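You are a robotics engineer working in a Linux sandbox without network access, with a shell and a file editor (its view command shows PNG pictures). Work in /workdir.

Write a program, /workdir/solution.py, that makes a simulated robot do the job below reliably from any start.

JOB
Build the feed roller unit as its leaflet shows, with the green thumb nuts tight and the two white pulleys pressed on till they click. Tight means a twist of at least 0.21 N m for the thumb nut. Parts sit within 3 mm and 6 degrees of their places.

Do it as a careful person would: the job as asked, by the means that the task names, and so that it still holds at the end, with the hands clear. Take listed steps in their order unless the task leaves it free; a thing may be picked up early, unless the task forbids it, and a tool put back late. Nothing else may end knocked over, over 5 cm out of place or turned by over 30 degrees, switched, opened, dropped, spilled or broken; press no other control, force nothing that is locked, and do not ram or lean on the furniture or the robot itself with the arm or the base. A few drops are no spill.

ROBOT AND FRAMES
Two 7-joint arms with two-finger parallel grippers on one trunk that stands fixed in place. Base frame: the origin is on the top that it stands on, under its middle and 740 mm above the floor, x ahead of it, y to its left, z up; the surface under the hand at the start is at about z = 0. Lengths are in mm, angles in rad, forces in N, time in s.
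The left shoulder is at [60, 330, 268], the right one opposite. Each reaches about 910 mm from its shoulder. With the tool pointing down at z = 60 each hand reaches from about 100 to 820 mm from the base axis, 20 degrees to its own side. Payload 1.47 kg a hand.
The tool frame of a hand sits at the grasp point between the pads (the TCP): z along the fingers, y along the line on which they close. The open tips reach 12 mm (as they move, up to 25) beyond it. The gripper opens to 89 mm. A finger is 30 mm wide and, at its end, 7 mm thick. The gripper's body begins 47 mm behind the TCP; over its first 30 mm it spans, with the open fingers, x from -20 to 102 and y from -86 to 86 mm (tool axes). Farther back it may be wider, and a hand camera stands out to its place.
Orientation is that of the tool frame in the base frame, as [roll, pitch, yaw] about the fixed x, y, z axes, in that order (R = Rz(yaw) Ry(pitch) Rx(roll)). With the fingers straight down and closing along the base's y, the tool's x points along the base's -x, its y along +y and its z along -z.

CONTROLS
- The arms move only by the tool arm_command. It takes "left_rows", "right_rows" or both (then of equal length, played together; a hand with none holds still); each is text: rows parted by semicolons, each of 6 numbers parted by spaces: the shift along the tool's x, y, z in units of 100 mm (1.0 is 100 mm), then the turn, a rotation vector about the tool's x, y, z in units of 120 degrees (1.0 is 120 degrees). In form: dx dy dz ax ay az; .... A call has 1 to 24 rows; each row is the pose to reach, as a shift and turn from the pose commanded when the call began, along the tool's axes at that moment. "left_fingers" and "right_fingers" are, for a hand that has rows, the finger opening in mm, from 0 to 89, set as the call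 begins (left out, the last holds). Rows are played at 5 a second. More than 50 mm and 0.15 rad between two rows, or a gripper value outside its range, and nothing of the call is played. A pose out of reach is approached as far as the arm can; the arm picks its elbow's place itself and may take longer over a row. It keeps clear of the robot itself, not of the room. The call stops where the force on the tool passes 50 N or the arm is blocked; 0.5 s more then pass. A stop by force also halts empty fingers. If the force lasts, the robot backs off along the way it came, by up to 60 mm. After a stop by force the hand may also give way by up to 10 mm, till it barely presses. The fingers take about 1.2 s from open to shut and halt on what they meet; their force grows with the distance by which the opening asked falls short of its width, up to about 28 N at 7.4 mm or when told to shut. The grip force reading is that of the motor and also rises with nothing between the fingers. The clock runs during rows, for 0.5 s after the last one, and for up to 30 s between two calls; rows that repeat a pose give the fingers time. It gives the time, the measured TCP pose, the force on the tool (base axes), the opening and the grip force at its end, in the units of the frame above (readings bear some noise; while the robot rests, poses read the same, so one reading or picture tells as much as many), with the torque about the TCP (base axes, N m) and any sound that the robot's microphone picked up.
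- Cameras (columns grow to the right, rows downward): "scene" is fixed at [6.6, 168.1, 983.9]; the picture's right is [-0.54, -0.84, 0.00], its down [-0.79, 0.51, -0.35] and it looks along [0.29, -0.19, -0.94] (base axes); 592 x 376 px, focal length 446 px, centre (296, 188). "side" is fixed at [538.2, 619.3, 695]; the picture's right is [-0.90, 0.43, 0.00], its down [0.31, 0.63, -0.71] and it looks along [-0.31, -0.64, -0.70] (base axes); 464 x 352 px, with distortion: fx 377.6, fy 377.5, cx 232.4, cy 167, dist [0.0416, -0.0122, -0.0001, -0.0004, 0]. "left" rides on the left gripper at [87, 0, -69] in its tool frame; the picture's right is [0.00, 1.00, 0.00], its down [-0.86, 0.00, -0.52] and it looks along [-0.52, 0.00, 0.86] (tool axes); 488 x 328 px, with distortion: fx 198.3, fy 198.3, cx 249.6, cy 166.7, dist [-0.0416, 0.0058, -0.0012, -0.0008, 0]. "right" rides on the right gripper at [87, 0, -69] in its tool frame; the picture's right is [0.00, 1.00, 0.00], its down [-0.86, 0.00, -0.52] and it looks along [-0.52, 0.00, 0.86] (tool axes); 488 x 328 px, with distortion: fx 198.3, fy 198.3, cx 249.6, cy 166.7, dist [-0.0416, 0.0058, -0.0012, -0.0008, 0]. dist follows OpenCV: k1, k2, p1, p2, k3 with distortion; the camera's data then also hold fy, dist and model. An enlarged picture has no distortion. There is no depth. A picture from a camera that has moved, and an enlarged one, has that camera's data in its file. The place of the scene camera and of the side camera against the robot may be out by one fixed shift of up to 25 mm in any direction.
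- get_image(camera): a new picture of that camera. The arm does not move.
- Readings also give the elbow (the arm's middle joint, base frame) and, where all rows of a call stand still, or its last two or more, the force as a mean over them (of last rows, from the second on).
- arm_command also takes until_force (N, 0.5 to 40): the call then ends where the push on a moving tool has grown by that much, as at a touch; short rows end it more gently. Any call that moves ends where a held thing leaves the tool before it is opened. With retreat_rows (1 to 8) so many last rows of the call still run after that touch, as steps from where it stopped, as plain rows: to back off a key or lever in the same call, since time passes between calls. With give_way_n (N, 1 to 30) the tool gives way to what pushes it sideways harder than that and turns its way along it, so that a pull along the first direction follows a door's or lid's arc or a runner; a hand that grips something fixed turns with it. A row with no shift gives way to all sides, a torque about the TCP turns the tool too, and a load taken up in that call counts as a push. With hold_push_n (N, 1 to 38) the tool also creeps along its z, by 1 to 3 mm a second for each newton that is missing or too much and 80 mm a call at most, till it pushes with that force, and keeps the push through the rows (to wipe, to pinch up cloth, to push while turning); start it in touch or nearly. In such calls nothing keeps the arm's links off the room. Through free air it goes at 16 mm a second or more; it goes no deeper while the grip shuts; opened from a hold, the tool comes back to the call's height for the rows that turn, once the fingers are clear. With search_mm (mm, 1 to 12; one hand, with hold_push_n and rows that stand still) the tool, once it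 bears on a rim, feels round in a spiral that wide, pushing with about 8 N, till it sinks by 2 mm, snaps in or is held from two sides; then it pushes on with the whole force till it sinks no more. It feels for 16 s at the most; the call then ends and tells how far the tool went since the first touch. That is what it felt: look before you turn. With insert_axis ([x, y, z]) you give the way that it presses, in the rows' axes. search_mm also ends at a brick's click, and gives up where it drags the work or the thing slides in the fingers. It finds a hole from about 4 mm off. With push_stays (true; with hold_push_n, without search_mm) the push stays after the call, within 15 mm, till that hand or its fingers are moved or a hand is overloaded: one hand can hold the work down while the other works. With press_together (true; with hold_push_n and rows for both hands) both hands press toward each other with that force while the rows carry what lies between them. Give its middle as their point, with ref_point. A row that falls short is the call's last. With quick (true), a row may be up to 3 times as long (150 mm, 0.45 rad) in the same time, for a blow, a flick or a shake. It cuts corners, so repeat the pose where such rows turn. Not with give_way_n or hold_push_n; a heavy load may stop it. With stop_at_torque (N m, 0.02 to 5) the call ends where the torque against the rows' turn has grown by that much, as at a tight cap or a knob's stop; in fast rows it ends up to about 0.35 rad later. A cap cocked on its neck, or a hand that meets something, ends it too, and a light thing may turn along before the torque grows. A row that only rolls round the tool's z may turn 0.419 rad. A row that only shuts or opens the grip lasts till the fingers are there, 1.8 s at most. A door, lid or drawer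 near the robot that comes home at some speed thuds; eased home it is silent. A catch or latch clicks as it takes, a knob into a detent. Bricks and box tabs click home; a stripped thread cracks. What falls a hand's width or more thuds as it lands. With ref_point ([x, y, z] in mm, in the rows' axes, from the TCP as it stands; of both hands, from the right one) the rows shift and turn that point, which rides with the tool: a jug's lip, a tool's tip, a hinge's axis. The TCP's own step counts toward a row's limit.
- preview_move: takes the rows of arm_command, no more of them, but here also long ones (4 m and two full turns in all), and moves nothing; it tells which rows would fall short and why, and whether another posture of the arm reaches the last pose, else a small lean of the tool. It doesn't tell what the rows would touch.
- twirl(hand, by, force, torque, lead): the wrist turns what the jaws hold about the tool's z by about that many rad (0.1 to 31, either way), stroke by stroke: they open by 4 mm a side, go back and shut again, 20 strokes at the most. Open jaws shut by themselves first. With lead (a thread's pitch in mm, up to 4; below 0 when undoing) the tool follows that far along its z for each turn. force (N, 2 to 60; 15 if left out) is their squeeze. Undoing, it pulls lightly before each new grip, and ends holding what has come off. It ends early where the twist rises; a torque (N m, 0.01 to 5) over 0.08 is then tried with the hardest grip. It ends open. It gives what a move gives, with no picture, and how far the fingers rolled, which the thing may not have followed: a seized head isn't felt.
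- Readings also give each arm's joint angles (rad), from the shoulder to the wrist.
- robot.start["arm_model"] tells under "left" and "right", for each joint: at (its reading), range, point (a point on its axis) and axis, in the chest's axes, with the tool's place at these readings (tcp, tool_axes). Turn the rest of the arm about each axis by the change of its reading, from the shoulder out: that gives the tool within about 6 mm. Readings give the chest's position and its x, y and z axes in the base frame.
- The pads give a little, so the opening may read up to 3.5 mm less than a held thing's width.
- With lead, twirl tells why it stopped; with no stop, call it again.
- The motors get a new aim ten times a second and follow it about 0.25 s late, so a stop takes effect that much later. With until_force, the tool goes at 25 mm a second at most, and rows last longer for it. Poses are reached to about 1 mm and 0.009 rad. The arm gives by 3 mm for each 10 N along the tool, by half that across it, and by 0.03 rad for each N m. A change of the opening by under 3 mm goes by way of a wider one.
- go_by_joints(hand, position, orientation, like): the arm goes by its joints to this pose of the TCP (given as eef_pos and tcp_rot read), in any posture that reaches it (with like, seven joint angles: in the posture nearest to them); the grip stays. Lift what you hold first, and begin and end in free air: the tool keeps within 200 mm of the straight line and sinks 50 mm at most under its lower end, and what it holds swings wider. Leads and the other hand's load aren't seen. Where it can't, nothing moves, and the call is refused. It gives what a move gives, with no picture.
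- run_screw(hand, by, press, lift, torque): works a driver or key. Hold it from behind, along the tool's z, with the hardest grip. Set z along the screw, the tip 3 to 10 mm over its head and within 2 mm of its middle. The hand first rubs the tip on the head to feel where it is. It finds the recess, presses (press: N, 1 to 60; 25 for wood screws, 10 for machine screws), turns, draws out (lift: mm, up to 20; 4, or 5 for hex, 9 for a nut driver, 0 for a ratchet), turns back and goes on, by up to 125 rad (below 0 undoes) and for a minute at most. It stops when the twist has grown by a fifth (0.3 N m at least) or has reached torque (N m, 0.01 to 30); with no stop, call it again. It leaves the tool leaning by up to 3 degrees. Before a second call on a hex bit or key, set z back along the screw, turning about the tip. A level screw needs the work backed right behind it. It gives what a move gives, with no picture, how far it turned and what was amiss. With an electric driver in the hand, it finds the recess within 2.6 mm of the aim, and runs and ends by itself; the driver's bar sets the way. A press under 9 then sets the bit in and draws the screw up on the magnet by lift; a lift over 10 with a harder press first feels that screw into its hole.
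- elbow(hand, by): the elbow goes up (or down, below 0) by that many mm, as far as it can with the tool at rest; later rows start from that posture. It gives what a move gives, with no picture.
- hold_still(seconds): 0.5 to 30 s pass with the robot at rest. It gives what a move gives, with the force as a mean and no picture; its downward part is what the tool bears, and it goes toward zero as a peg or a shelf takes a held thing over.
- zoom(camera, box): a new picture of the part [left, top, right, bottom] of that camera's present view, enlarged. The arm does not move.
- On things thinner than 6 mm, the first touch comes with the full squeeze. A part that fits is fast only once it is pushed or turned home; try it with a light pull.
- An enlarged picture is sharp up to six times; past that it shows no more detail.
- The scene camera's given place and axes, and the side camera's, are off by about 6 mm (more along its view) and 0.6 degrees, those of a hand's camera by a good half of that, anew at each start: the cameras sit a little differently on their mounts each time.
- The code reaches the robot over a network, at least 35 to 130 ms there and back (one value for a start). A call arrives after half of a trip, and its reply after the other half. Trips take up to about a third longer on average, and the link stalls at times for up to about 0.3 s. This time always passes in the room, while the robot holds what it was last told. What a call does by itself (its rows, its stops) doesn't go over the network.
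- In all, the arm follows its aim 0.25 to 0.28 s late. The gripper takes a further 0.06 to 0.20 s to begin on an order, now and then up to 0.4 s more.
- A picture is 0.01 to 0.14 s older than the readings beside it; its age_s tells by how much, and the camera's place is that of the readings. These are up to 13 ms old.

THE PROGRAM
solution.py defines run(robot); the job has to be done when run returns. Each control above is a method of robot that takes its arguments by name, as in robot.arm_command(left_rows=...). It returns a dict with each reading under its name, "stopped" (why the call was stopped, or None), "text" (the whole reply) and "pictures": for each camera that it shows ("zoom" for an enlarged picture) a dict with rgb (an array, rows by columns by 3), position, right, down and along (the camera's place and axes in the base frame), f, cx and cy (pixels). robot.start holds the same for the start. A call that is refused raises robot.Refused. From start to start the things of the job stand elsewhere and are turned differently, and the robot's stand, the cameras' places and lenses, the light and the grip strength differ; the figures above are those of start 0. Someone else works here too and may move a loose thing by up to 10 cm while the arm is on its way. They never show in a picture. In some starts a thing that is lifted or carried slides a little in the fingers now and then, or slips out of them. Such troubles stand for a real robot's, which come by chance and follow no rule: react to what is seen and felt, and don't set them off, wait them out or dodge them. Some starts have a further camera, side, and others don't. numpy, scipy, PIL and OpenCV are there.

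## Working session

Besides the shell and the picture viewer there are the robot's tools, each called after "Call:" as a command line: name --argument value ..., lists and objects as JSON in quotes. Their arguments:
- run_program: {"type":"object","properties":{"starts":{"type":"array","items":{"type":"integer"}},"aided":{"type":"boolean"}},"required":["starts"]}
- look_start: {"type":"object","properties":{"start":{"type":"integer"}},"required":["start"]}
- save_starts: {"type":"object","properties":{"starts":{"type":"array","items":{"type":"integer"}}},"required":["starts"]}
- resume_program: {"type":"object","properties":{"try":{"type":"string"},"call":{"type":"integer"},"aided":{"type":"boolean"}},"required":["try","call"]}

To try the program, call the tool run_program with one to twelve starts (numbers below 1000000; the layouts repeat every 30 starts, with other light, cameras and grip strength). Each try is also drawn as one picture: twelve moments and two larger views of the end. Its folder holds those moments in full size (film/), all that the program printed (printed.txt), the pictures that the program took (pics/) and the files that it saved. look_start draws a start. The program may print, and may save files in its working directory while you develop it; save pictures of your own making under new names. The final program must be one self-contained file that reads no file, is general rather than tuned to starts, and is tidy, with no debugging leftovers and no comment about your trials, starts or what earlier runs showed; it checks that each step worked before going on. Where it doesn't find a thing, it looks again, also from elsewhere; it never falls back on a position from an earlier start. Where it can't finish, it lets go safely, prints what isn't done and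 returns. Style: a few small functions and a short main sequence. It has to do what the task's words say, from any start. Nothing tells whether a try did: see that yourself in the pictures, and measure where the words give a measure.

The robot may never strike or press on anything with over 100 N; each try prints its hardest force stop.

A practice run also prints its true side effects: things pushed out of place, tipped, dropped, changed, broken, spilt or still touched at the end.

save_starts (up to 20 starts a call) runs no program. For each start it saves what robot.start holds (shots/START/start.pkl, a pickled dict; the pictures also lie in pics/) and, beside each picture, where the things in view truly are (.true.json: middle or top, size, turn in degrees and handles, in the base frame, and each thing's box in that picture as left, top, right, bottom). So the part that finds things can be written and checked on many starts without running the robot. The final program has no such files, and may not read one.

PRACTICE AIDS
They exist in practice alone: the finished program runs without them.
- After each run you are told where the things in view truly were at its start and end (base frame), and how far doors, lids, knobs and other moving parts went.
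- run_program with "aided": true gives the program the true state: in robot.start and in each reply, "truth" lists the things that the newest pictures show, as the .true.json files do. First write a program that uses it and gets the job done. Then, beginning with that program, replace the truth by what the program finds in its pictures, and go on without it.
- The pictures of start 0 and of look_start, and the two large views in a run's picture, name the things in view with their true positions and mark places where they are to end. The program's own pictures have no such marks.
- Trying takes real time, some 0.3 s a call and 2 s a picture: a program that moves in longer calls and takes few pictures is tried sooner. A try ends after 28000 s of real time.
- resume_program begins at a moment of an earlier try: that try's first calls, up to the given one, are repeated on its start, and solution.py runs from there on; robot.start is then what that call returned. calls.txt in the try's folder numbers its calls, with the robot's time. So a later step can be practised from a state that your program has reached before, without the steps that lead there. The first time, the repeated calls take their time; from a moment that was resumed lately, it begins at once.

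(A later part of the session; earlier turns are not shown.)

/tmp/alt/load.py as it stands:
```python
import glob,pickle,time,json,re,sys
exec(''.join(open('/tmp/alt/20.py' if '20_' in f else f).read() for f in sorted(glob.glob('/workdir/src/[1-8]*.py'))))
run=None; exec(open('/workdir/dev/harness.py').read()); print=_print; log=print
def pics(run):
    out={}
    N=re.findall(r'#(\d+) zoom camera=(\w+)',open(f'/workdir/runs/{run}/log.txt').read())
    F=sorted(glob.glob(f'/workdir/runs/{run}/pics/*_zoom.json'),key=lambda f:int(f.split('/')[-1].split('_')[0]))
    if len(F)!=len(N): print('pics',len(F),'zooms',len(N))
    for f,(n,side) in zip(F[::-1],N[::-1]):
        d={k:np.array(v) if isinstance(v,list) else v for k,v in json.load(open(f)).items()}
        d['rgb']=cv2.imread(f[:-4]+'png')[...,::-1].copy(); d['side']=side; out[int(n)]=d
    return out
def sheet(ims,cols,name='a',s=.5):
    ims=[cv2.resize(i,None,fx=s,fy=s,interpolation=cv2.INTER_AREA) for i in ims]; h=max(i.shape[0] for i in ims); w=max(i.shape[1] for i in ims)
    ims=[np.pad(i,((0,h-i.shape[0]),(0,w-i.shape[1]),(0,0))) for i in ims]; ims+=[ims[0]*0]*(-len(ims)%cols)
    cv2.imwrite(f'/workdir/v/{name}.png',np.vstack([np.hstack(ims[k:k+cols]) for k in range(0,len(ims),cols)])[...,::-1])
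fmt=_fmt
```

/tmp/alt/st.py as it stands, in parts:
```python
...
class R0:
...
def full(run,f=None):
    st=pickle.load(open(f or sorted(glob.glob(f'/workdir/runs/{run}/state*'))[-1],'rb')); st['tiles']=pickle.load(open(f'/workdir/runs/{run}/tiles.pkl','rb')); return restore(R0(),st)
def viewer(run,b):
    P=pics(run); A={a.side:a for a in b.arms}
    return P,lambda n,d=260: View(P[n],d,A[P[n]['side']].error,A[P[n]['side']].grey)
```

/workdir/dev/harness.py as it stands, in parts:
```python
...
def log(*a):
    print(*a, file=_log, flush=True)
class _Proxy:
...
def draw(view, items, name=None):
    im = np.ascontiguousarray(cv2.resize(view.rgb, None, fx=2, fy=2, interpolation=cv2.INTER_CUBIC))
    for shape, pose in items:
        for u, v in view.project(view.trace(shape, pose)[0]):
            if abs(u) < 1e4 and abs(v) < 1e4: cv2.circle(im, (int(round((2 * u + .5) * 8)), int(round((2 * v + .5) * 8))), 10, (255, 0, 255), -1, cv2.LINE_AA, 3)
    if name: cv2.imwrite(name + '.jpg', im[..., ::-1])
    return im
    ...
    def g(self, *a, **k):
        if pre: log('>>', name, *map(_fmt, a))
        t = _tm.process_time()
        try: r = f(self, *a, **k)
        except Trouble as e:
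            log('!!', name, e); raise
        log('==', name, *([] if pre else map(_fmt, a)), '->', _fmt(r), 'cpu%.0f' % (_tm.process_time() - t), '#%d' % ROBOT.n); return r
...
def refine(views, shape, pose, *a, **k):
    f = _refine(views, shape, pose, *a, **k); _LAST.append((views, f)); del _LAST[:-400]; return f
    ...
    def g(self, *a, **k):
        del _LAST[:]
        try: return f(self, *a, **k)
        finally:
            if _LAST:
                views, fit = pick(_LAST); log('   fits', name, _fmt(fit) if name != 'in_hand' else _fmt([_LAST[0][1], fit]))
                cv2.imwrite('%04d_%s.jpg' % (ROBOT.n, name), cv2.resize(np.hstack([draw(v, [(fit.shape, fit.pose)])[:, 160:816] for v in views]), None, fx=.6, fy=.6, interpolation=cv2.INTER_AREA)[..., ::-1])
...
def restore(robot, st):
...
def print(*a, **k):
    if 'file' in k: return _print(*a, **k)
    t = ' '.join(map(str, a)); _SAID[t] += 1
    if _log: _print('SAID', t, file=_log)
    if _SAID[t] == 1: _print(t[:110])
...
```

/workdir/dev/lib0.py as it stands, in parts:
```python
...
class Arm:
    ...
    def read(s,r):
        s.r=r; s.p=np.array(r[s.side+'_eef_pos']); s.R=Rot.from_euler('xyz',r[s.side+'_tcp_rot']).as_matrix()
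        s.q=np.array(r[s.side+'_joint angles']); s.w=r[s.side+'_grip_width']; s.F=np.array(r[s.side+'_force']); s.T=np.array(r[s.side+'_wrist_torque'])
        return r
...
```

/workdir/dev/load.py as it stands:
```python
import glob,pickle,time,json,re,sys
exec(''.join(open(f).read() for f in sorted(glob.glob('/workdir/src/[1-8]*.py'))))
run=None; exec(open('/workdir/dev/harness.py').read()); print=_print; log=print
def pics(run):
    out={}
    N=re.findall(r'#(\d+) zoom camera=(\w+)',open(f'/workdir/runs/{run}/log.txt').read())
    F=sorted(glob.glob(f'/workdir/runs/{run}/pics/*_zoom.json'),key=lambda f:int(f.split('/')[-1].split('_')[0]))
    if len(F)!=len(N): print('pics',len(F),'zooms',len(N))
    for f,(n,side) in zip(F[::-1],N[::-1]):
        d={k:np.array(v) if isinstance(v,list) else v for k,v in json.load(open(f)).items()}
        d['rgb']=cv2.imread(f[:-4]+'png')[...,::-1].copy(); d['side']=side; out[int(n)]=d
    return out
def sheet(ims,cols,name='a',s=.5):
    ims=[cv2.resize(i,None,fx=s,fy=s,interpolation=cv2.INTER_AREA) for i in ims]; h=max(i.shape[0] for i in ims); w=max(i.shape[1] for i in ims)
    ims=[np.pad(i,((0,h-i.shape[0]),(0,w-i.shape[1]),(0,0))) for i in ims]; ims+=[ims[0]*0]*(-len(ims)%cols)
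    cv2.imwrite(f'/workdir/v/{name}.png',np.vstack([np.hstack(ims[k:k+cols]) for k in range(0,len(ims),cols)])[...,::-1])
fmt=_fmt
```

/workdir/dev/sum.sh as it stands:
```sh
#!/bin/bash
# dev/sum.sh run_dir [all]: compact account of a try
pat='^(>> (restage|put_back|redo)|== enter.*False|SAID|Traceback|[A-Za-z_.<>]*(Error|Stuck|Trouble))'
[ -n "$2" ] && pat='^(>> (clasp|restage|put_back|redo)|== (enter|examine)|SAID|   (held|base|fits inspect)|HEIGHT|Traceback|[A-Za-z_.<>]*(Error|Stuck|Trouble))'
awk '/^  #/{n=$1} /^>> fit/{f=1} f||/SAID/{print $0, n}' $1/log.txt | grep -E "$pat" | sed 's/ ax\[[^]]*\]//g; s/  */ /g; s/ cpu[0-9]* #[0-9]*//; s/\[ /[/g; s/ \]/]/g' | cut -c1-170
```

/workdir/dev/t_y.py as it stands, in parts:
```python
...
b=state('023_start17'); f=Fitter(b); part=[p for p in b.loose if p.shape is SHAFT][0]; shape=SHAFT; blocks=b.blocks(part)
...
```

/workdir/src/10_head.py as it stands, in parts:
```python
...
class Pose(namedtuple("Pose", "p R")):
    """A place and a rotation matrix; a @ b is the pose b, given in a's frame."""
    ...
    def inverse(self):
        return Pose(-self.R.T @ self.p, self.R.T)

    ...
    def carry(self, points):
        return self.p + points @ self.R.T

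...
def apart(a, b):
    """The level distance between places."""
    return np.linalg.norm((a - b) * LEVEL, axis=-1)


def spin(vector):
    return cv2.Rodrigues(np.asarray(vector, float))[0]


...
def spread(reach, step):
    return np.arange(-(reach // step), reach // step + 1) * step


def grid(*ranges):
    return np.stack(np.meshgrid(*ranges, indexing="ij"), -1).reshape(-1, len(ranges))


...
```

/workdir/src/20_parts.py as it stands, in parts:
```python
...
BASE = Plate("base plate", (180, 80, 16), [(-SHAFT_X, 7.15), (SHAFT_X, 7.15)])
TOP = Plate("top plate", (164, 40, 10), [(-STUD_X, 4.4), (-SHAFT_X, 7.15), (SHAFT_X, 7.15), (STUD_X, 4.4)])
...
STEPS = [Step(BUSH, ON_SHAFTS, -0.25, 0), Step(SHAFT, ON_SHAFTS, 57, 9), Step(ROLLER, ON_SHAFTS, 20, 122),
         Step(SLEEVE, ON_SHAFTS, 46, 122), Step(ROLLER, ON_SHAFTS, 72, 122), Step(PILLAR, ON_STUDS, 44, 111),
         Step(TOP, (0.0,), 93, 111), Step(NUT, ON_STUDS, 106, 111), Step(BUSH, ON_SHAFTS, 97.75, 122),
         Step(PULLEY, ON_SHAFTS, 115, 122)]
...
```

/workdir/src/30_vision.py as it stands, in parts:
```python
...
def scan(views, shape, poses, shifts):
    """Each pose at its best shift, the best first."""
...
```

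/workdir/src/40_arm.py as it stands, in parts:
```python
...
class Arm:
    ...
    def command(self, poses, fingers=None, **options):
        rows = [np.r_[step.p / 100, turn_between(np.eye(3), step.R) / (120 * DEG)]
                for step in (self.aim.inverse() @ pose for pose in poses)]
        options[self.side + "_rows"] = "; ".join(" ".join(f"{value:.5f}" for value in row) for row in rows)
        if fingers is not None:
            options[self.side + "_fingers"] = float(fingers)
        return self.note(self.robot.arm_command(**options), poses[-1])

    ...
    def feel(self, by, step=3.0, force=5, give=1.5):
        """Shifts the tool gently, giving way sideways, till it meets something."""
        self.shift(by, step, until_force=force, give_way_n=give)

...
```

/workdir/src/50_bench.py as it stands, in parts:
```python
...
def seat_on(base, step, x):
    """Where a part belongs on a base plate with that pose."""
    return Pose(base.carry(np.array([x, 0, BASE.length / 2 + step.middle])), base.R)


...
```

```bash
cd /workdir; cat > dev/t_nut.py <<'E'
import re, glob, sys, numpy as np, collections
num=r'[-+]?\d+\.?\d*(?:e[-+]?\d+)?'
np.set_printoptions(precision=1,suppress=True,linewidth=200,sign='+',floatmode='fixed')
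def vec(s): return np.array([float(x) for x in re.findall(num,s)])
P=lambda l: vec(l.split(' p [')[1].split(']')[0])
R=[]
for f in sorted(sum((glob.glob('runs/%s_start*/log.txt'%r) for r in sys.argv[1:]),[])):
    L=open(f).read().split('\n')
    for i,l in enumerate(L):
        if l.startswith('== enter') and 'twirl' in L[i+1]:
            tool=vec(l.split('[')[1].split(']')[0]); p0=P(L[i-1]); j=i+1; T=[]
            while 'go_by' not in L[j] and j<i+12:
                if 'twirl' in L[j] and ' p [' in L[j]: T.append(P(L[j]))
                j+=1
            while not L[j].startswith('   base') and j<len(L)-1: j+=1
            k=i
            while not L[k].startswith('   held'): k-=1
            h=vec(L[k].split('->')[0]); dh=vec(L[k].split('->')[1])[:3]
            while 'go_by' not in L[k]: k-=1
            yaw=vec(L[k].split('orientation=')[1].split(']')[0])[2]
            if not T: continue
            d=np.mean(T,0)-p0
            print(f.split('/')[1][9:],l.split()[2][0],'%4.0f'%tool[1],'yaw%+.1f'%yaw,'held',(h+dh)[:2],'eng-tool',(p0-tool)[:2],'tw-eng',d[:2],'sd',np.std(T,0)[:2].max().round(1),L[j].split('s0')[-1][1:])
            R.append(np.r_[(p0-tool)[:2],d[:2]])
R=np.array(R); print(R.mean(0),R.std(0)); print(np.corrcoef(R.T))
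E
python3 dev/t_nut.py 030 025
```

```text
32 r -142 yaw+1.8 held [+1.4 -0.3] eng-tool [-0.3 +0.0] tw-eng [-0.1 +0.9] sd 0.3 44 shift 0.5
32 r -274 yaw+1.2 held [+0.9 -0.5] eng-tool [+0.0 +0.0] tw-eng [-0.2 +0.3] sd 0.3 41 shift 1.1
37 r -223 yaw-1.1 held [-0.3 -0.1] eng-tool [-0.3 -1.2] tw-eng [-0.5 +0.6] sd 0.3 40 shift 0.6
37 r -357 yaw-1.1 held [-1.5 -0.1] eng-tool [-0.6 -0.1] tw-eng [-0.5 +0.9] sd 0.2 36 shift 0.7
40 r  176 yaw+0.9 held [+0.9 +0.1] eng-tool [-0.2 -0.1] tw-eng [+0.0 +0.4] sd 0.3 46 shift 0.3
40 l   45 yaw-2.2 held [+1.3 +0.6] eng-tool [-0.1 -0.7] tw-eng [-0.3 -0.7] sd 0.2 51 shift 0.6
41 l  176 yaw+1.1 held [+0.2 +0.4] eng-tool [+0.0 +0.6] tw-eng [-0.3 +0.4] sd 0.5 44 shift 0.7
41 r   45 yaw+1.8 held [+0.5 +0.1] eng-tool [-0.6 +0.7] tw-eng [-0.0 -0.6] sd 0.3 45 shift 0.9
42 r   26 yaw+2.2 held [+0.5 -0.1] eng-tool [-0.3 +0.3] tw-eng [+0.7 -0.2] sd 0.3 38 shift 0.4
42 r -106 yaw-1.1 held [-0.6 +0.1] eng-tool [-0.5 -0.1] tw-eng [+0.0 +0.3] sd 0.2 42 shift 0.6
44 l  -23 yaw-1.6 held [+0.6 -0.5] eng-tool [-0.3 -1.2] tw-eng [-0.2 -0.1] sd 0.2 38 shift 0.6
44 l -155 yaw-1.1 held [+0.8 -0.6] eng-tool [-0.1 -0.9] tw-eng [-0.2 -0.3] sd 0.3 43 shift 0.5
45 l   75 yaw-1.8 held [+0.6 +0.3] eng-tool [-0.2 -0.4] tw-eng [+0.2 +1.4] sd 0.2 50 shift 0.4
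45 l  -56 yaw-1.4 held [+1.7 +0.1] eng-tool [+0.7 +1.1] tw-eng [+0.5 -0.7] sd 0.3 43 shift 0.7
46 l  478 yaw+0.9 held [+0.0 +0.3] eng-tool [+0.8 +1.5] tw-eng [-1.6 -2.2] sd 0.3 37 shift 0.7
46 l  343 yaw+2.0 held [+0.6 +0.4] eng-tool [-0.4 +0.0] tw-eng [-1.6 +0.9] sd 0.7 50 shift 1.2
52 r   76 yaw+2.0 held [+0.0 +0.1] eng-tool [-0.8 +0.2] tw-eng [+0.2 +0.1] sd 0.2 46 shift 0.1
52 r  -55 yaw-0.9 held [+1.6 -0.2] eng-tool [-0.4 -0.2] tw-eng [+0.2 -0.3] sd 0.8 40 shift 0.4
54 r   27 yaw+1.4 held [+0.4 +0.0] eng-tool [-0.5 +0.2] tw-eng [+0.1 -0.6] sd 0.0 46 shift 0.2
54 l -107 yaw-1.8 held [+0.1 -0.2] eng-tool [-0.4 -0.1] tw-eng [+0.3 +1.4] sd 0.4 45 shift 0.3
55 l  176 yaw-1.1 held [-1.2 +0.2] eng-tool [+0.0 -0.6] tw-eng [-0.5 +1.5] sd 0.2 43 shift 0.8
55 l   44 yaw+0.9 held [+1.0 -0.3] eng-tool [-0.3 -0.1] tw-eng [-0.6 +0.7] sd 0.4 48 shift 2.2
43 l  574 yaw+1.4 held [+0.5 -1.1] eng-tool [+0.1 +0.1] tw-eng [+0.5 +1.5] sd 0.2 41 shift 0.5
43 l  445 yaw-1.4 held [+1.6 +1.1] eng-tool [+0.4 -0.4] tw-eng [-1.0 -0.4] sd 0.2 46 shift 1.8
48 l -224 yaw-1.6 held [-0.2 -1.4] eng-tool [+0.2 -0.4] tw-eng [+0.2 +1.2] sd 0.2 44 shift 0.1
48 r -357 yaw-0.9 held [-1.0 +0.0] eng-tool [+0.3 -0.1] tw-eng [-0.7 +0.6] sd 0.3 49 shift 0.5
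49 r -124 yaw+1.8 held [-0.4 -0.6] eng-tool [-0.1 +0.3] tw-eng [-0.1 -0.1] sd 0.2 41 shift 0.6
49 l -257 yaw+0.5 held [+0.4 -1.4] eng-tool [+0.2 +0.3] tw-eng [-0.2 +0.4] sd 0.2 41 shift 0.3
50 r  -26 yaw+2.2 held [+3.3 -0.1] eng-tool [+0.1 +1.0] tw-eng [-1.0 +1.5] sd 0.2 46 shift 0.3
50 r -156 yaw+0.9 held [-0.3 -0.8] eng-tool [+0.2 +0.0] tw-eng [-0.1 -0.3] sd 0.2 50 shift 0.4
53 l  478 yaw+0.9 held [-2.1 +1.1] eng-tool [-0.2 -0.6] tw-eng [-1.1 -1.0] sd 0.3 39 shift 0.2
53 l  344 yaw-0.9 held [+0.7 -0.8] eng-tool [+0.4 -0.5] tw-eng [-2.2 +1.4] sd 0.2 44 shift 2.4
57 r -124 yaw+0.9 held [+0.7 +0.8] eng-tool [-0.4 -0.5] tw-eng [+0.4 +0.2] sd 0.2 44 shift 0.1
57 l -258 yaw+0.5 held [+1.8 +0.1] eng-tool [+3.0 +2.0] tw-eng [-0.8 +0.1] sd 0.2 47 shift 0.3
58 l  -22 yaw-2.0 held [+3.6 +0.2] eng-tool [+0.0 +0.2] tw-eng [-0.9 -1.8] sd 0.4 49 shift 0.2
58 r -155 yaw+1.1 held [-0.3 +0.8] eng-tool [+0.1 +0.2] tw-eng [-0.5 -0.9] sd 0.3 52 shift 0.1
59 l  176 yaw+1.1 held [+1.4 -1.0] eng-tool [-0.4 +0.5] tw-eng [-0.4 +0.6] sd 0.4 34 shift 0.0
59 l   46 yaw-1.6 held [+0.6 +0.1] eng-tool [+0.5 -0.4] tw-eng [-1.8 -0.6] sd 0.5 37 shift 2.6
71 l  174 yaw+1.1 held [+0.9 -1.0] eng-tool [-0.3 +0.3] tw-eng [+0.7 +2.0] sd 0.6 49 shift 0.6
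71 r   44 yaw+1.1 held [-0.1 +0.8] eng-tool [-0.1 +0.6] tw-eng [+0.4 -0.5] sd 0.2 49 shift 0.5
77 l  475 yaw-1.4 held [+0.6 +0.0] eng-tool [+0.2 -0.3] tw-eng [-0.5 +1.4] sd 0.2 44 shift 0.4
77 l  344 yaw-0.9 held [+1.0 +0.8] eng-tool [-0.5 +0.0] tw-eng [-0.9 +0.0] sd 0.2 53 shift 1.3
82 r   75 yaw+0.9 held [+1.2 +0.5] eng-tool [-0.4 +0.2] tw-eng [+0.3 +0.7] sd 0.4 47 shift 0.3
82 r  -56 yaw+2.2 held [-0.5 +0.7] eng-tool [+0.0 +0.1] tw-eng [-0.4 +0.2] sd 0.2 43 shift 0.4
[-0.0 +0.0 -0.3 +0.2] [+0.6 +0.6 +0.7 +0.9]
[[+1.0 +0.5 -0.3 -0.1]
 [+0.5 +1.0 +0.0 -0.2]
 [-0.3 +0.0 +1.0 +0.2]
 [-0.1 -0.2 +0.2 +1.0]]
```

```bash
cd /workdir; dev/sum.sh runs/030_start59 all | tail -42
```

```text
 held [-0.44 -0. 27.77] -> [-0.62 -0.55 0.] [0. -0.21 0.] #653
== enter right [263.8 128.9 141.2] 33.50 -> True #689
 base plate [259.5 110.9 7.6] t0/0 s0.39 shift 4.1 #718
 base plate [259.2 110.7 7.6] t0/0 s0.42 shift 0.5 #724
 base plate [259.3 110.7 7.6] t0/0 s0.42 shift 0.5 #730
 fits inspect bush [258.3 128.4 116.8] t1/135 s0.37 #730
SAID the bronze bush is not on the unit #730
== examine bush [68.2 138.1 8.5] t0/-104 s0.91 -> None #739
== examine bush [400.9 9.3 13.2] t0/0 s0.81 -> bush [402.7 8.2 8.5] t180/54 s0.82 #755
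>> clasp bush [259.9 374.2 16.6] t0/-64 s0.78 grip 5.4 left pitch 0 tool [259.9 374.2 43.6] tilt 0 yaw 120 held [0. 0. 27.] #755
 held [-0.07 0. 26.97] -> [-2.21 -0.03 -0.] [0. 0.03 0.] #767
== enter left [259.6 127.2 139.2] 33.50 -> True #770
 base plate [259.6 112.1 6.5] t0/0 s0.38 shift 0.8 #781
 fits inspect bush [259.2 129.1 111.8] t1/-90 s0.65 #781
HEIGHT bronze bush [-0.45 -0.32 -0.42] #781
>> restage bush [402.7 8.2 8.5] t180/54 s0.82 #781
>> clasp bush [402.7 8.2 8.5] t180/54 s0.82 grip 6.0 left pitch 120 tool [401.3 21.2 27.5] tilt 60 yaw -84 held [-9.9 0. 20.9] #781
 held [-11.75 -0. 19.71] -> [2.11 -0.5 -0.] [0. 0.14 0.] #796
== examine bush [200. -69.1 19.] t90/120 s1.00 -> bush [198.2 -67.6 17.8] t90/120 s0.60 #811
>> restage bush [198.2 -67.6 17.8] t90/120 s0.60 #811
>> clasp bush [198.2 -67.6 17.8] t90/120 s0.60 grip 5.8 right pitch 30 tool [187.6 -49.6 36.3] tilt 60 yaw -60 held [-5.6 0. 27.4] #811
 held [-6.2 0. 28.48] -> [0.15 -1.04 -0.] [0. 0.09 -0.] #830
== examine bush [140. 90.9 9.2] t0/103 s1.00 -> bush [138.7 91.4 9.1] t0/65 s0.80 #839
>> clasp bush [138.7 91.4 9.1] t0/65 s0.80 grip 2.8 right pitch 0 tool [138.7 91.4 36.1] tilt 0 yaw 60 held [0. 0. 27.] #839
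 held [-1.16 0. 26.82] -> [0.02 -0.08 0.] [-0. -0.13 -0.] #851
== enter right [259.5 95. 140.2] 33.50 -> True #854
 base plate [259.4 110.7 7.6] t0/0 s0.40 shift 0.3 #865
 fits inspect bush [259.3 93.4 114.2] t1/-135 s0.75 #865
HEIGHT bronze bush [-0.11 -0.52 0.77] #865
>> clasp pulley [380.3 89. 5.7] t0/172 s0.90 grip 2.2 right pitch 0 tool [380.3 89. 29.9] tilt 0 yaw -12 held [0. 0. 24.1] #865
 held [1.1 0. 24.75] -> [-1.09 -0.14 -0.02] [-0. -3.88 -0.] #877
== enter right [259.7 126.2 155.3] 14.00 -> True #880
 base plate [259.5 110.5 7.6] t0/0 s0.46 shift 0.6 #890
 fits inspect pulley [259.1 127.4 130.5] t0/3 s0.73 #890
HEIGHT pulley [-0.49 -0.49 -0.16] #890
>> clasp pulley [339.4 416.8 6.9] t0/-18 s0.63 grip 2.9 left pitch 0 tool [339.4 416.8 30.] tilt 0 yaw 72 held [0. 0. 23.1] #890
 held [-0.96 0. 24.27] -> [-0.96 0.11 0.] [0. -0.26 0.] #904
== enter left [259.6 93.7 153.8] 14.00 -> True #923
 base plate [257.5 112.3 6.5] t0/0 s0.43 shift 2.2 #933
 fits inspect pulley [259.3 94.9 130.7] t2/-1 s0.73 #933
HEIGHT pulley [1.9 -0.43 1.24] #933
SAID done 19 calls 935 clock 2149.9 real 2514 cpu 363 #935
```

```bash
cd /workdir; grep -n "#6[0-9][0-9] \|#70[0-9] \|^   base\|^!!\|^HEIGHT\|^>> " runs/030_start59/log.txt | awk -F: '$1>800' | sed 's/^[0-9]*://' | awk '/#6[3-9][0-9] |#70/{f=1} f' | grep -v "zoom" | sed 's/arm_command //; s/until_force/uf/; s/give_way_n/gw/; s/  */ /g; s/stopped in row/STOP/; s/: F changed.*//; s/ T \[[^]]*\]//' | cut -c1-150 | sed -n '1,8p;22,34p;52,80p'
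```

```text
 #631 go_by_joints hand=left position=[287.73 26.73 301.28] orientation=[ 3.14 0.21 -0.52] -> t1520 p [288.0, 26.5, 301.5] F [0.3, 0.1, 0.8] w 54.6 0.
 base plate [263.3 112.5 6.5] t0/0 s0.32 shift 0.0
 #634 go_by_joints hand=left position=[248.81 70.03 301.28] orientation=[-3.14 0.21 2.88] -> t1548 p [248.3, 69.8, 301.2] F [-0.3, -0.1, 0.1] w 54.6 0
 #637 go_by_joints hand=left position=[286.93 47.58 301.28] orientation=[3.14 0.21 0.52] -> t1553 p [286.5, 47.5, 301.0] F [-0.5, 0.2, 0.5] w 54.6 0.0
 base plate [263.4 112.4 6.5] t0/0 s0.30 shift 0.0
HEIGHT thumb nut [-2.2 -0.99 -0.88]
>> fit bronze bush 17.00
>> clasp bush [ 68.2 138.1 8.5] t0/-104 s0.91 grip 3.2 right pitch 0 tool [ 68.2 138.1 35.5] tilt 0 yaw 36 held [ 0. 0. 27.]
 #655 uf=5 gw=1.5 right_rows=1:[-1.41 0.71 -0.01 0. 0. 0. ] -> t1612 p [263.0, 128.8, 181.6] F [-0.4, -0.3, -0.6] w 22.2 24.9 
 #656 uf=5 gw=1.5 right_rows=6:[-0.06 -0. 15.94 0. 0. 0. ] -> t1614 p [264.0, 131.0, 174.1] F [-0.9, -0.4, 0.3] w 22.2 24.5 STOP 6
 #657 uf=13 gw=1 right_rows=21:[-0.08 -0.03 9. 0. 0. 0. ] -> t1618 p [264.0, 131.1, 174.1] F [-0.2, -0.9, 2.7] w 22.2 24.9 
 #658 uf=8 right_rows=1:[-1.38 0.89 -7.01 0.21 -0.3 -0.15] -> t1619 p [265.2, 127.6, 180.1] F [0.4, 0.0, -0.2] w 22.2 24.9 
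 #659 uf=5 gw=1.5 right_rows=1:[ 2.05 -0.34 0.01 0. 0. 0. ] -> t1620 p [265.1, 130.6, 180.7] F [-0.7, -0.3, -0.5] w 22.2 24.8 
 #660 uf=5 gw=1.5 right_rows=6:[-0.06 -0. 15.6 0. 0. 0. ] -> t1622 p [265.5, 131.0, 174.0] F [0.0, 0.0, -0.2] w 22.2 24.5 STOP 6
 #661 uf=13 gw=1 right_rows=21:[-0.04 0. 9. 0. 0. 0. ] -> t1626 p [265.5, 131.1, 174.0] F [0.0, 0.2, 2.9] w 22.2 24.8 
 #662 uf=8 right_rows=1:[-0.95 -2.09 -7. -0.02 -0.07 -0.15] -> t1627 p [263.7, 129.8, 178.9] F [0.7, 0.2, 0.4] w 22.2 25.1 
 #663 uf=5 gw=1.5 right_rows=1:[ 0.33 -0.29 0. 0. 0. 0. ] -> t1628 p [263.9, 130.1, 179.1] F [0.3, 0.4, -0.5] w 22.2 24.9 
 #664 uf=5 gw=1.5 right_rows=5:[-0.05 -0. 14.1 0. 0. 0. ] -> t1630 p [263.9, 132.0, 174.1] F [0.0, -0.1, 1.2] w 22.2 24.8 STOP 5
 #665 uf=13 gw=1 right_rows=21:[-0.08 -0.01 9. 0. 0. 0. ] -> t1634 p [264.0, 132.1, 174.1] F [0.0, 0.0, 2.6] w 22.2 25.2 
 #666 uf=8 right_rows=1:[-3.16 -1.46 -7.03 0.09 -0.3 -0.15] -> t1635 p [261.1, 128.8, 180.2] F [0.7, -1.2, -0.7] w 22.2 24.6 
 #667 uf=5 gw=1.5 right_rows=1:[0.09 1.41 0. 0. 0. 0. ] -> t1636 p [262.8, 129.3, 181.2] F [-0.3, -0.3, -0.5] w 22.2 24.8 
 #685 uf=13 gw=1 right_rows=21:[-0.06 0.01 9. 0. 0. 0. ] -> t1675 p [267.0, 130.2, 174.2] F [0.0, -0.9, 2.8] w 22.2 25.3 
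 #686 uf=8 right_rows=1:[ 1.13 -2.21 -6.99 -0.09 -0.19 -0.15] -> t1676 p [264.8, 130.3, 179.9] F [-0.6, 0.0, -1.0] w 22.2 24.4 
 #687 uf=5 gw=1.5 right_rows=1:[0.99 0. 0. 0. 0. 0. ] -> t1677 p [265.2, 131.7, 180.1] F [0.2, 0.1, 0.3] w 22.2 25.1 
 #688 uf=5 gw=1.5 right_rows=5:[-0.06 -0. 14.9 0. 0. 0. ] -> t1678 p [265.8, 132.9, 173.6] F [-1.0, 0.7, 0.1] w 22.2 25.2 STOP 5
 #689 uf=13 gw=1 right_rows=21:[-0.11 0.01 9. 0. 0. 0. ] -> t1683 p [265.9, 132.9, 165.3] F [0.8, -0.3, -0.5] w 22.2 24.9 
 #690 uf=5 gw=1.5 right_rows=9:[-0.29 0.01 24.13 0. 0. 0. ] -> t1684 p [266.6, 133.7, 164.0] F [0.0, 0.0, -0.3] w 22.2 24.8 STOP 3
 #691 uf=13 gw=1 right_rows=21:[-0.11 0.01 9. 0. 0. 0. ] -> t1689 p [266.8, 134.0, 163.9] F [0.0, 0.9, 2.6] w 22.2 24.9 
 #692 uf=5 gw=1.5 right_rows=1:[ 0.02 -0. -2. 0. 0. 0. ] -> t1690 p [266.6, 133.6, 164.2] F [1.4, 0.1, 0.1] w 22.2 25.0 
 #693 uf=3 gw=1.5 right_rows=2:[-4.96 -2.75 -0.06 0. 0. 0. ] -> t1691 p [264.7, 129.8, 165.5] F [0.4, 2.0, 0.3] w 22.2 25.3 
 #694 uf=5 gw=1.5 right_rows=9:[-0.29 0.01 24.33 0. 0. 0. ] -> t1692 p [265.0, 129.7, 164.5] F [0.0, 0.4, 0.4] w 22.2 25.0 STOP 3
 #695 uf=13 gw=1 right_rows=21:[-0.14 -0.03 9. 0. 0. 0. ] -> t1697 p [264.8, 130.0, 164.4] F [1.0, -0.1, 2.0] w 22.2 25.0 
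 #696 uf=5 gw=1.5 right_rows=1:[ 0.03 0.01 -2. 0. 0. 0. ] -> t1698 p [264.8, 129.8, 164.5] F [1.8, 0.4, -0.2] w 22.2 24.8 
 #697 uf=3 gw=1.5 right_rows=1:[-0.38 0.08 -0.01 0. 0. 0. ] -> t1699 p [264.9, 129.8, 165.4] F [-0.3, 0.3, -0.3] w 22.2 24.6 
 #698 uf=5 gw=1.5 right_rows=9:[-0.39 -0.09 24.23 0. 0. 0. ] -> t1700 p [265.7, 130.3, 164.4] F [0.1, 0.4, -0.7] w 22.2 24.5 STOP 3
 #699 uf=13 gw=1 right_rows=21:[-0.14 -0.03 9. 0. 0. 0. ] -> t1705 p [265.6, 130.3, 164.4] F [-0.4, 0.2, 3.1] w 22.2 25.3 
 #700 uf=5 gw=1.5 right_rows=1:[ 0.03 0.01 -2. 0. 0. 0. ] -> t1706 p [265.4, 129.9, 164.7] F [-1.0, -0.2, 0.5] w 22.2 25.1 
 #701 uf=3 gw=1.5 right_rows=1:[-0.02 -1.97 -0.01 0. 0. 0. ] -> t1706 p [264.6, 131.0, 165.1] F [0.5, 0.2, -0.2] w 22.2 25.0 
 #702 uf=5 gw=1.5 right_rows=8:[-0.38 -0.09 23.93 0. 0. 0. ] -> t1707 p [264.9, 131.6, 164.6] F [-0.1, -0.3, 0.8] w 22.2 25.0 STOP 3
 #703 uf=13 gw=1 right_rows=21:[-0.17 -0.05 9. 0. 0. 0. ] -> t1712 p [264.8, 131.6, 164.6] F [-0.7, 0.1, 3.0] w 22.2 25.2 
 #704 uf=5 gw=1.5 right_rows=1:[ 0.04 0.01 -2. 0. 0. 0. ] -> t1713 p [264.7, 131.3, 164.9] F [0.5, 0.0, -0.4] w 22.2 25.0 
 #705 uf=3 gw=1.5 right_rows=2:[-2.65 -2.16 -0.06 0. 0. 0. ] -> t1714 p [264.1, 130.1, 165.2] F [0.8, 0.7, 0.0] w 22.2 25.3 STOP 2
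 #706 uf=5 gw=1.5 right_rows=9:[-0.51 -0.13 24.03 0. 0. 0. ] -> t1715 p [264.2, 131.3, 164.6] F [0.2, 0.0, 2.0] w 22.2 24.7 STOP 3
 #707 uf=13 gw=1 right_rows=21:[-0.17 -0.03 9. 0. 0. 0. ] -> t1720 p [264.2, 131.1, 164.6] F [0.2, 0.3, 2.3] w 22.2 25.2 
 #708 uf=5 gw=1.5 right_rows=1:[ 0.04 0.01 -2. 0. 0. 0. ] -> t1721 p [264.1, 131.0, 164.6] F [0.3, 0.2, 0.3] w 22.2 24.7 
 #709 uf=3 gw=1.5 right_rows=2:[-3.58 -0.66 -0.07 0. 0. 0. ] -> t1722 p [265.0, 129.6, 164.5] F [0.1, 1.1, 0.5] w 22.2 24.7 STOP 2
 base plate [259.5 110.9 7.6] t0/0 s0.39 shift 4.1
 base plate [259.2 110.7 7.6] t0/0 s0.42 shift 0.5
 base plate [259.3 110.7 7.6] t0/0 s0.42 shift 0.5
!! fit the bronze bush is not on the unit
```

```bash
cd /workdir/dev; grep -n "#6[23][0-9] zoom\|#9[23][0-9] zoom" ../runs/030_start59/log.txt | cut -c1-100; cat > /tmp/t.py <<'E'
import sys; sys.path.insert(0,'/workdir/dev')
from st import *
r='030_start59'; b=full(r); P,V=viewer(r,b)
a=b.arms[0]; print(a.base.p)
true=Pose(np.array([259.4,112.1,6.5]),a.base.R)
import re
N=[n for n in sorted(P) if 620<n<634 or 926<n<934]; print(N)
sheet([draw(V(n),[(BASE,true)]) for n in (627,633,930,933) if n in P],2,'a',.7)
E
python3 /tmp/t.py
```

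```text
889:  #623 zoom camera=left box=[198  69 301 139]
890:  #624 zoom camera=left box=[198  12 379 134]
892:  #626 zoom camera=left box=[197  70 300 139]
893:  #627 zoom camera=left box=[119  14 300 135]
896:  #629 zoom camera=left box=[205  87 302 152]
897:  #630 zoom camera=left box=[202  50 364 159]
899:  #632 zoom camera=left box=[197  86 294 152]
900:  #633 zoom camera=left box=[134  49 297 158]
903:  #635 zoom camera=left box=[183  77 284 145]
904:  #636 zoom camera=left box=[184   6 368 130]
906:  #638 zoom camera=left box=[190  78 290 146]
907:  #639 zoom camera=left box=[111   0 301 128]
1300:  #929 zoom camera=left box=[197  71 302 141]
1301:  #930 zoom camera=left box=[170  12 349 133]
1303:  #932 zoom camera=left box=[197  71 302 141]
1304:  #933 zoom camera=left box=[150  12 329 133]
[259.58 112.46   6.48]
[623, 624, 626, 627, 629, 630, 632, 633, 929, 930, 932, 933]
```

```bash
cd /workdir/dev; sed -i 's/(627,633,930,933)/(624,627,930,933)/' /tmp/t.py; python3 /tmp/t.py >/dev/null
```

```text
(no output)
```

View /workdir/v/a.png

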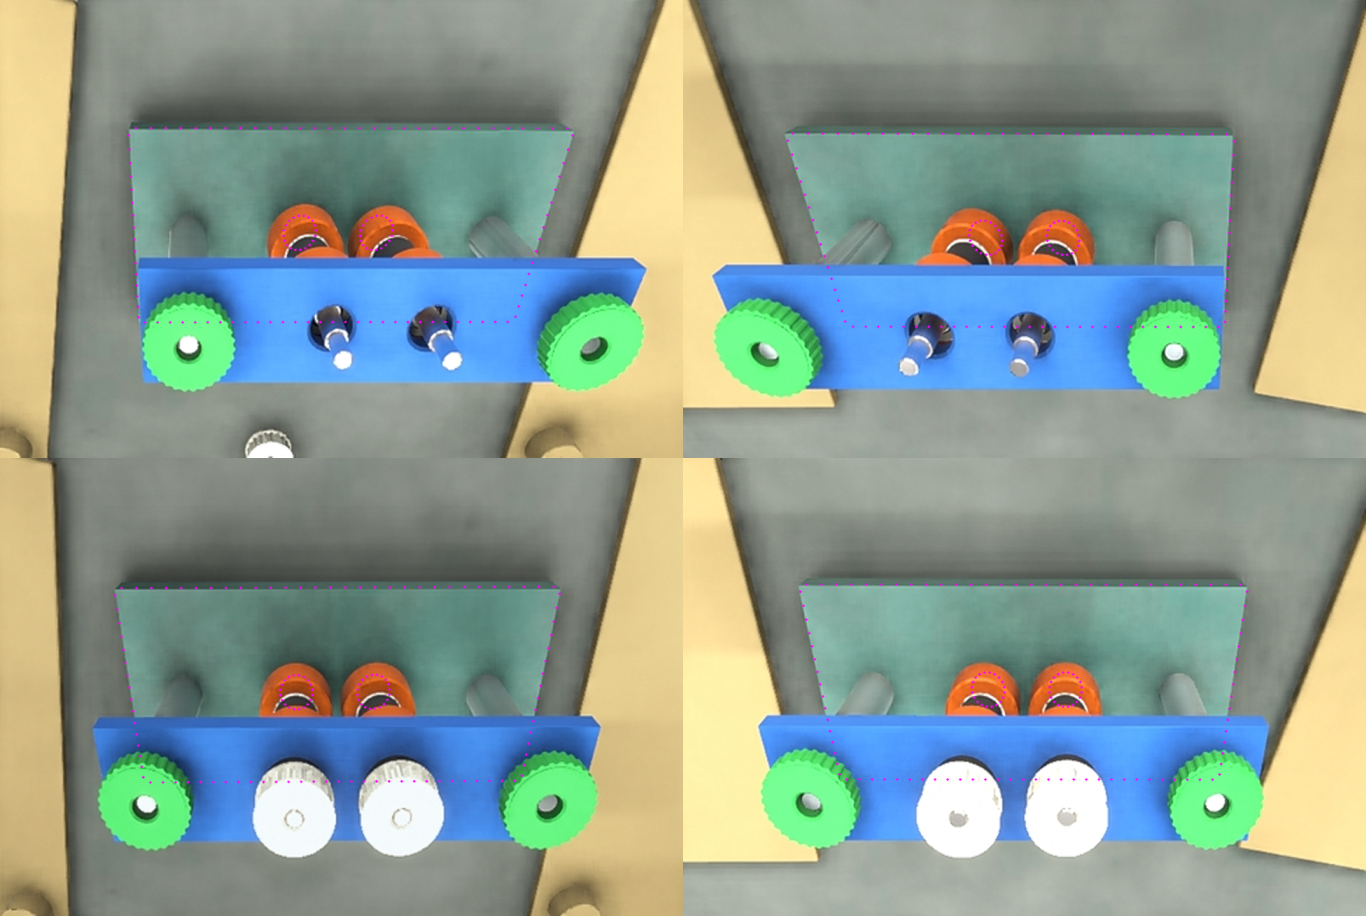

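```bash
cd /workdir/dev; cat > t_track.py <<'E'
from st import *
def tr(views, shape, pose):
    poses = [Pose(pose.p, spin(Z * turn) @ pose.R) for turn in spread(0.2, 0.02)]
    rough = scan(views, shape, poses, grid(spread(20, 0.8), spread(20, 0.8), [0.0]))[0].pose
    return refine(views, shape, rough, (2, 2, 0, 0, 0, 0.02))
for r in sys.argv[1:]:
    L=open(f'/workdir/runs/{r}/log.txt').read().split('\n'); P=None; z=[]; n=0; out=[]
    for l in L:
        m=re.match(r'  #(\d+) (\w+)',l)
        if m:
            n=int(m[1])
            if m[2]=='zoom': z.append(n)
        if l.startswith('>> fit'): st=pickle.load(open(f'/workdir/runs/{r}/state{n:04d}.pkl','rb')); seen=0
        if l.startswith('   base') and st['ndone']>=12 and not seen:
            seen=1; b=restore(R0(),st)
            if P is None: P,V=viewer(r,b)
            views=[V(k) for k in (z[-3],z[-1])]; arm={a.side:a for a in b.arms}[P[z[-1]]['side']]
            top=seat_on(arm.base,STEPS[6],0)
            f=tr(views,BASE,arm.base); g=tr(views,TOP,top); c=g.pose@top.inverse()@arm.base
            out.append('%.2f %.2f d%.1f'%(f.score,g.score,apart(c.carry(BASE.corners),f.pose.carry(BASE.corners)).max()))
    print(r[9:],' | '.join(out))
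E
python3 t_track.py $(cd ../runs; ls -d 030_* | head -6) > /tmp/o1 & python3 t_track.py $(cd ../runs; ls -d 030_* | tail -6; ls -d 025_*| tail -3) ; wait; cat /tmp/o1
```

```text
57 0.49 0.70 d0.3 | 0.44 0.59 d0.4 | 0.49 0.58 d0.4 | 0.43 0.49 d0.4 | 0.47 0.44 d0.4 | 0.45 0.43 d0.5 | 0.45 0.34 d0.4
58 0.45 0.66 d0.7 | 0.49 0.56 d0.5 | 0.52 0.56 d0.4 | 0.47 0.44 d0.5 | 0.44 0.43 d0.6 | 0.47 0.37 d0.5 | 0.43 0.32 d0.6
59 0.34 0.42 d1.4 | 0.34 0.55 d0.5 | 0.37 0.43 d0.8 | 0.39 0.40 d0.8 | 0.38 0.35 d1.0 | 0.40 0.43 d0.7 | 0.46 0.36 d0.7 | 0.43 0.27 d0.7
71 0.43 0.64 d0.6 | 0.49 0.56 d0.4 | 0.49 0.47 d0.4 | 0.47 0.43 d0.3 | 0.48 0.44 d0.4 | 0.47 0.41 d0.3 | 0.49 0.38 d0.2
77 0.41 0.63 d0.7 | 0.44 0.57 d0.6 | 0.53 0.51 d0.2 | 0.50 0.52 d0.4 | 0.43 0.45 d0.4 | 0.41 0.41 d0.4 | 0.48 0.34 d0.2
82 0.43 0.62 d0.7 | 0.47 0.62 d0.4 | 0.43 0.49 d0.5 | 0.44 0.47 d0.5 | 0.46 0.45 d0.7 | 0.44 0.41 d0.7 | 0.42 0.33 d0.9
52 0.41 0.57 d1.0 | 0.46 0.60 d0.5 | 0.40 0.50 d0.7 | 0.45 0.50 d0.5 | 0.47 0.52 d0.5 | 0.48 0.50 d0.6 | 0.52 0.43 d0.7 | 0.42 0.38 d0.7
54 0.44 0.60 d0.6 | 0.46 0.58 d0.3 | 0.45 0.42 d0.7 | 0.45 0.41 d0.5 | 0.44 0.42 d0.6 | 0.45 0.38 d0.4 | 0.39 0.37 d0.7
55 0.46 0.60 d0.6 | 0.19 0.61 d18.8 | 0.48 0.50 d0.5 | 0.47 0.45 d0.4 | 0.45 0.39 d0.6 | 0.52 0.39 d0.4 | 0.50 0.36 d0.4
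43 0.45 0.56 d0.8 | 0.41 0.51 d0.8 | 0.46 0.45 d0.9 | 0.46 0.41 d0.8 | 0.43 0.35 d0.4 | 0.47 0.34 d0.9 | 0.46 0.27 d0.4
48 0.45 0.64 d0.8 | 0.44 0.50 d0.8 | 0.49 0.51 d0.7 | 0.43 0.42 d0.6 | 0.48 0.41 d0.8 | 0.46 0.37 d0.8 | 0.43 0.32 d0.8
49 0.44 0.70 d0.3 | 0.41 0.52 d0.6 | 0.41 0.47 d0.3 | 0.42 0.49 d0.4 | 0.46 0.48 d0.3 | 0.43 0.43 d0.4 | 0.45 0.38 d0.4
50 0.44 0.63 d0.4 | 0.46 0.55 d0.4 | 0.50 0.46 d0.5 | 0.50 0.46 d0.4 | 0.47 0.43 d0.6 | 0.48 0.42 d0.4 | 0.41 0.31 d0.5
53 0.48 0.66 d0.5 | 0.39 0.51 d0.7 | 0.45 0.45 d0.7 | 0.49 0.43 d0.5 | 0.43 0.41 d0.4 | 0.38 0.38 d0.5 | 0.43 0.30 d0.7
56 
```

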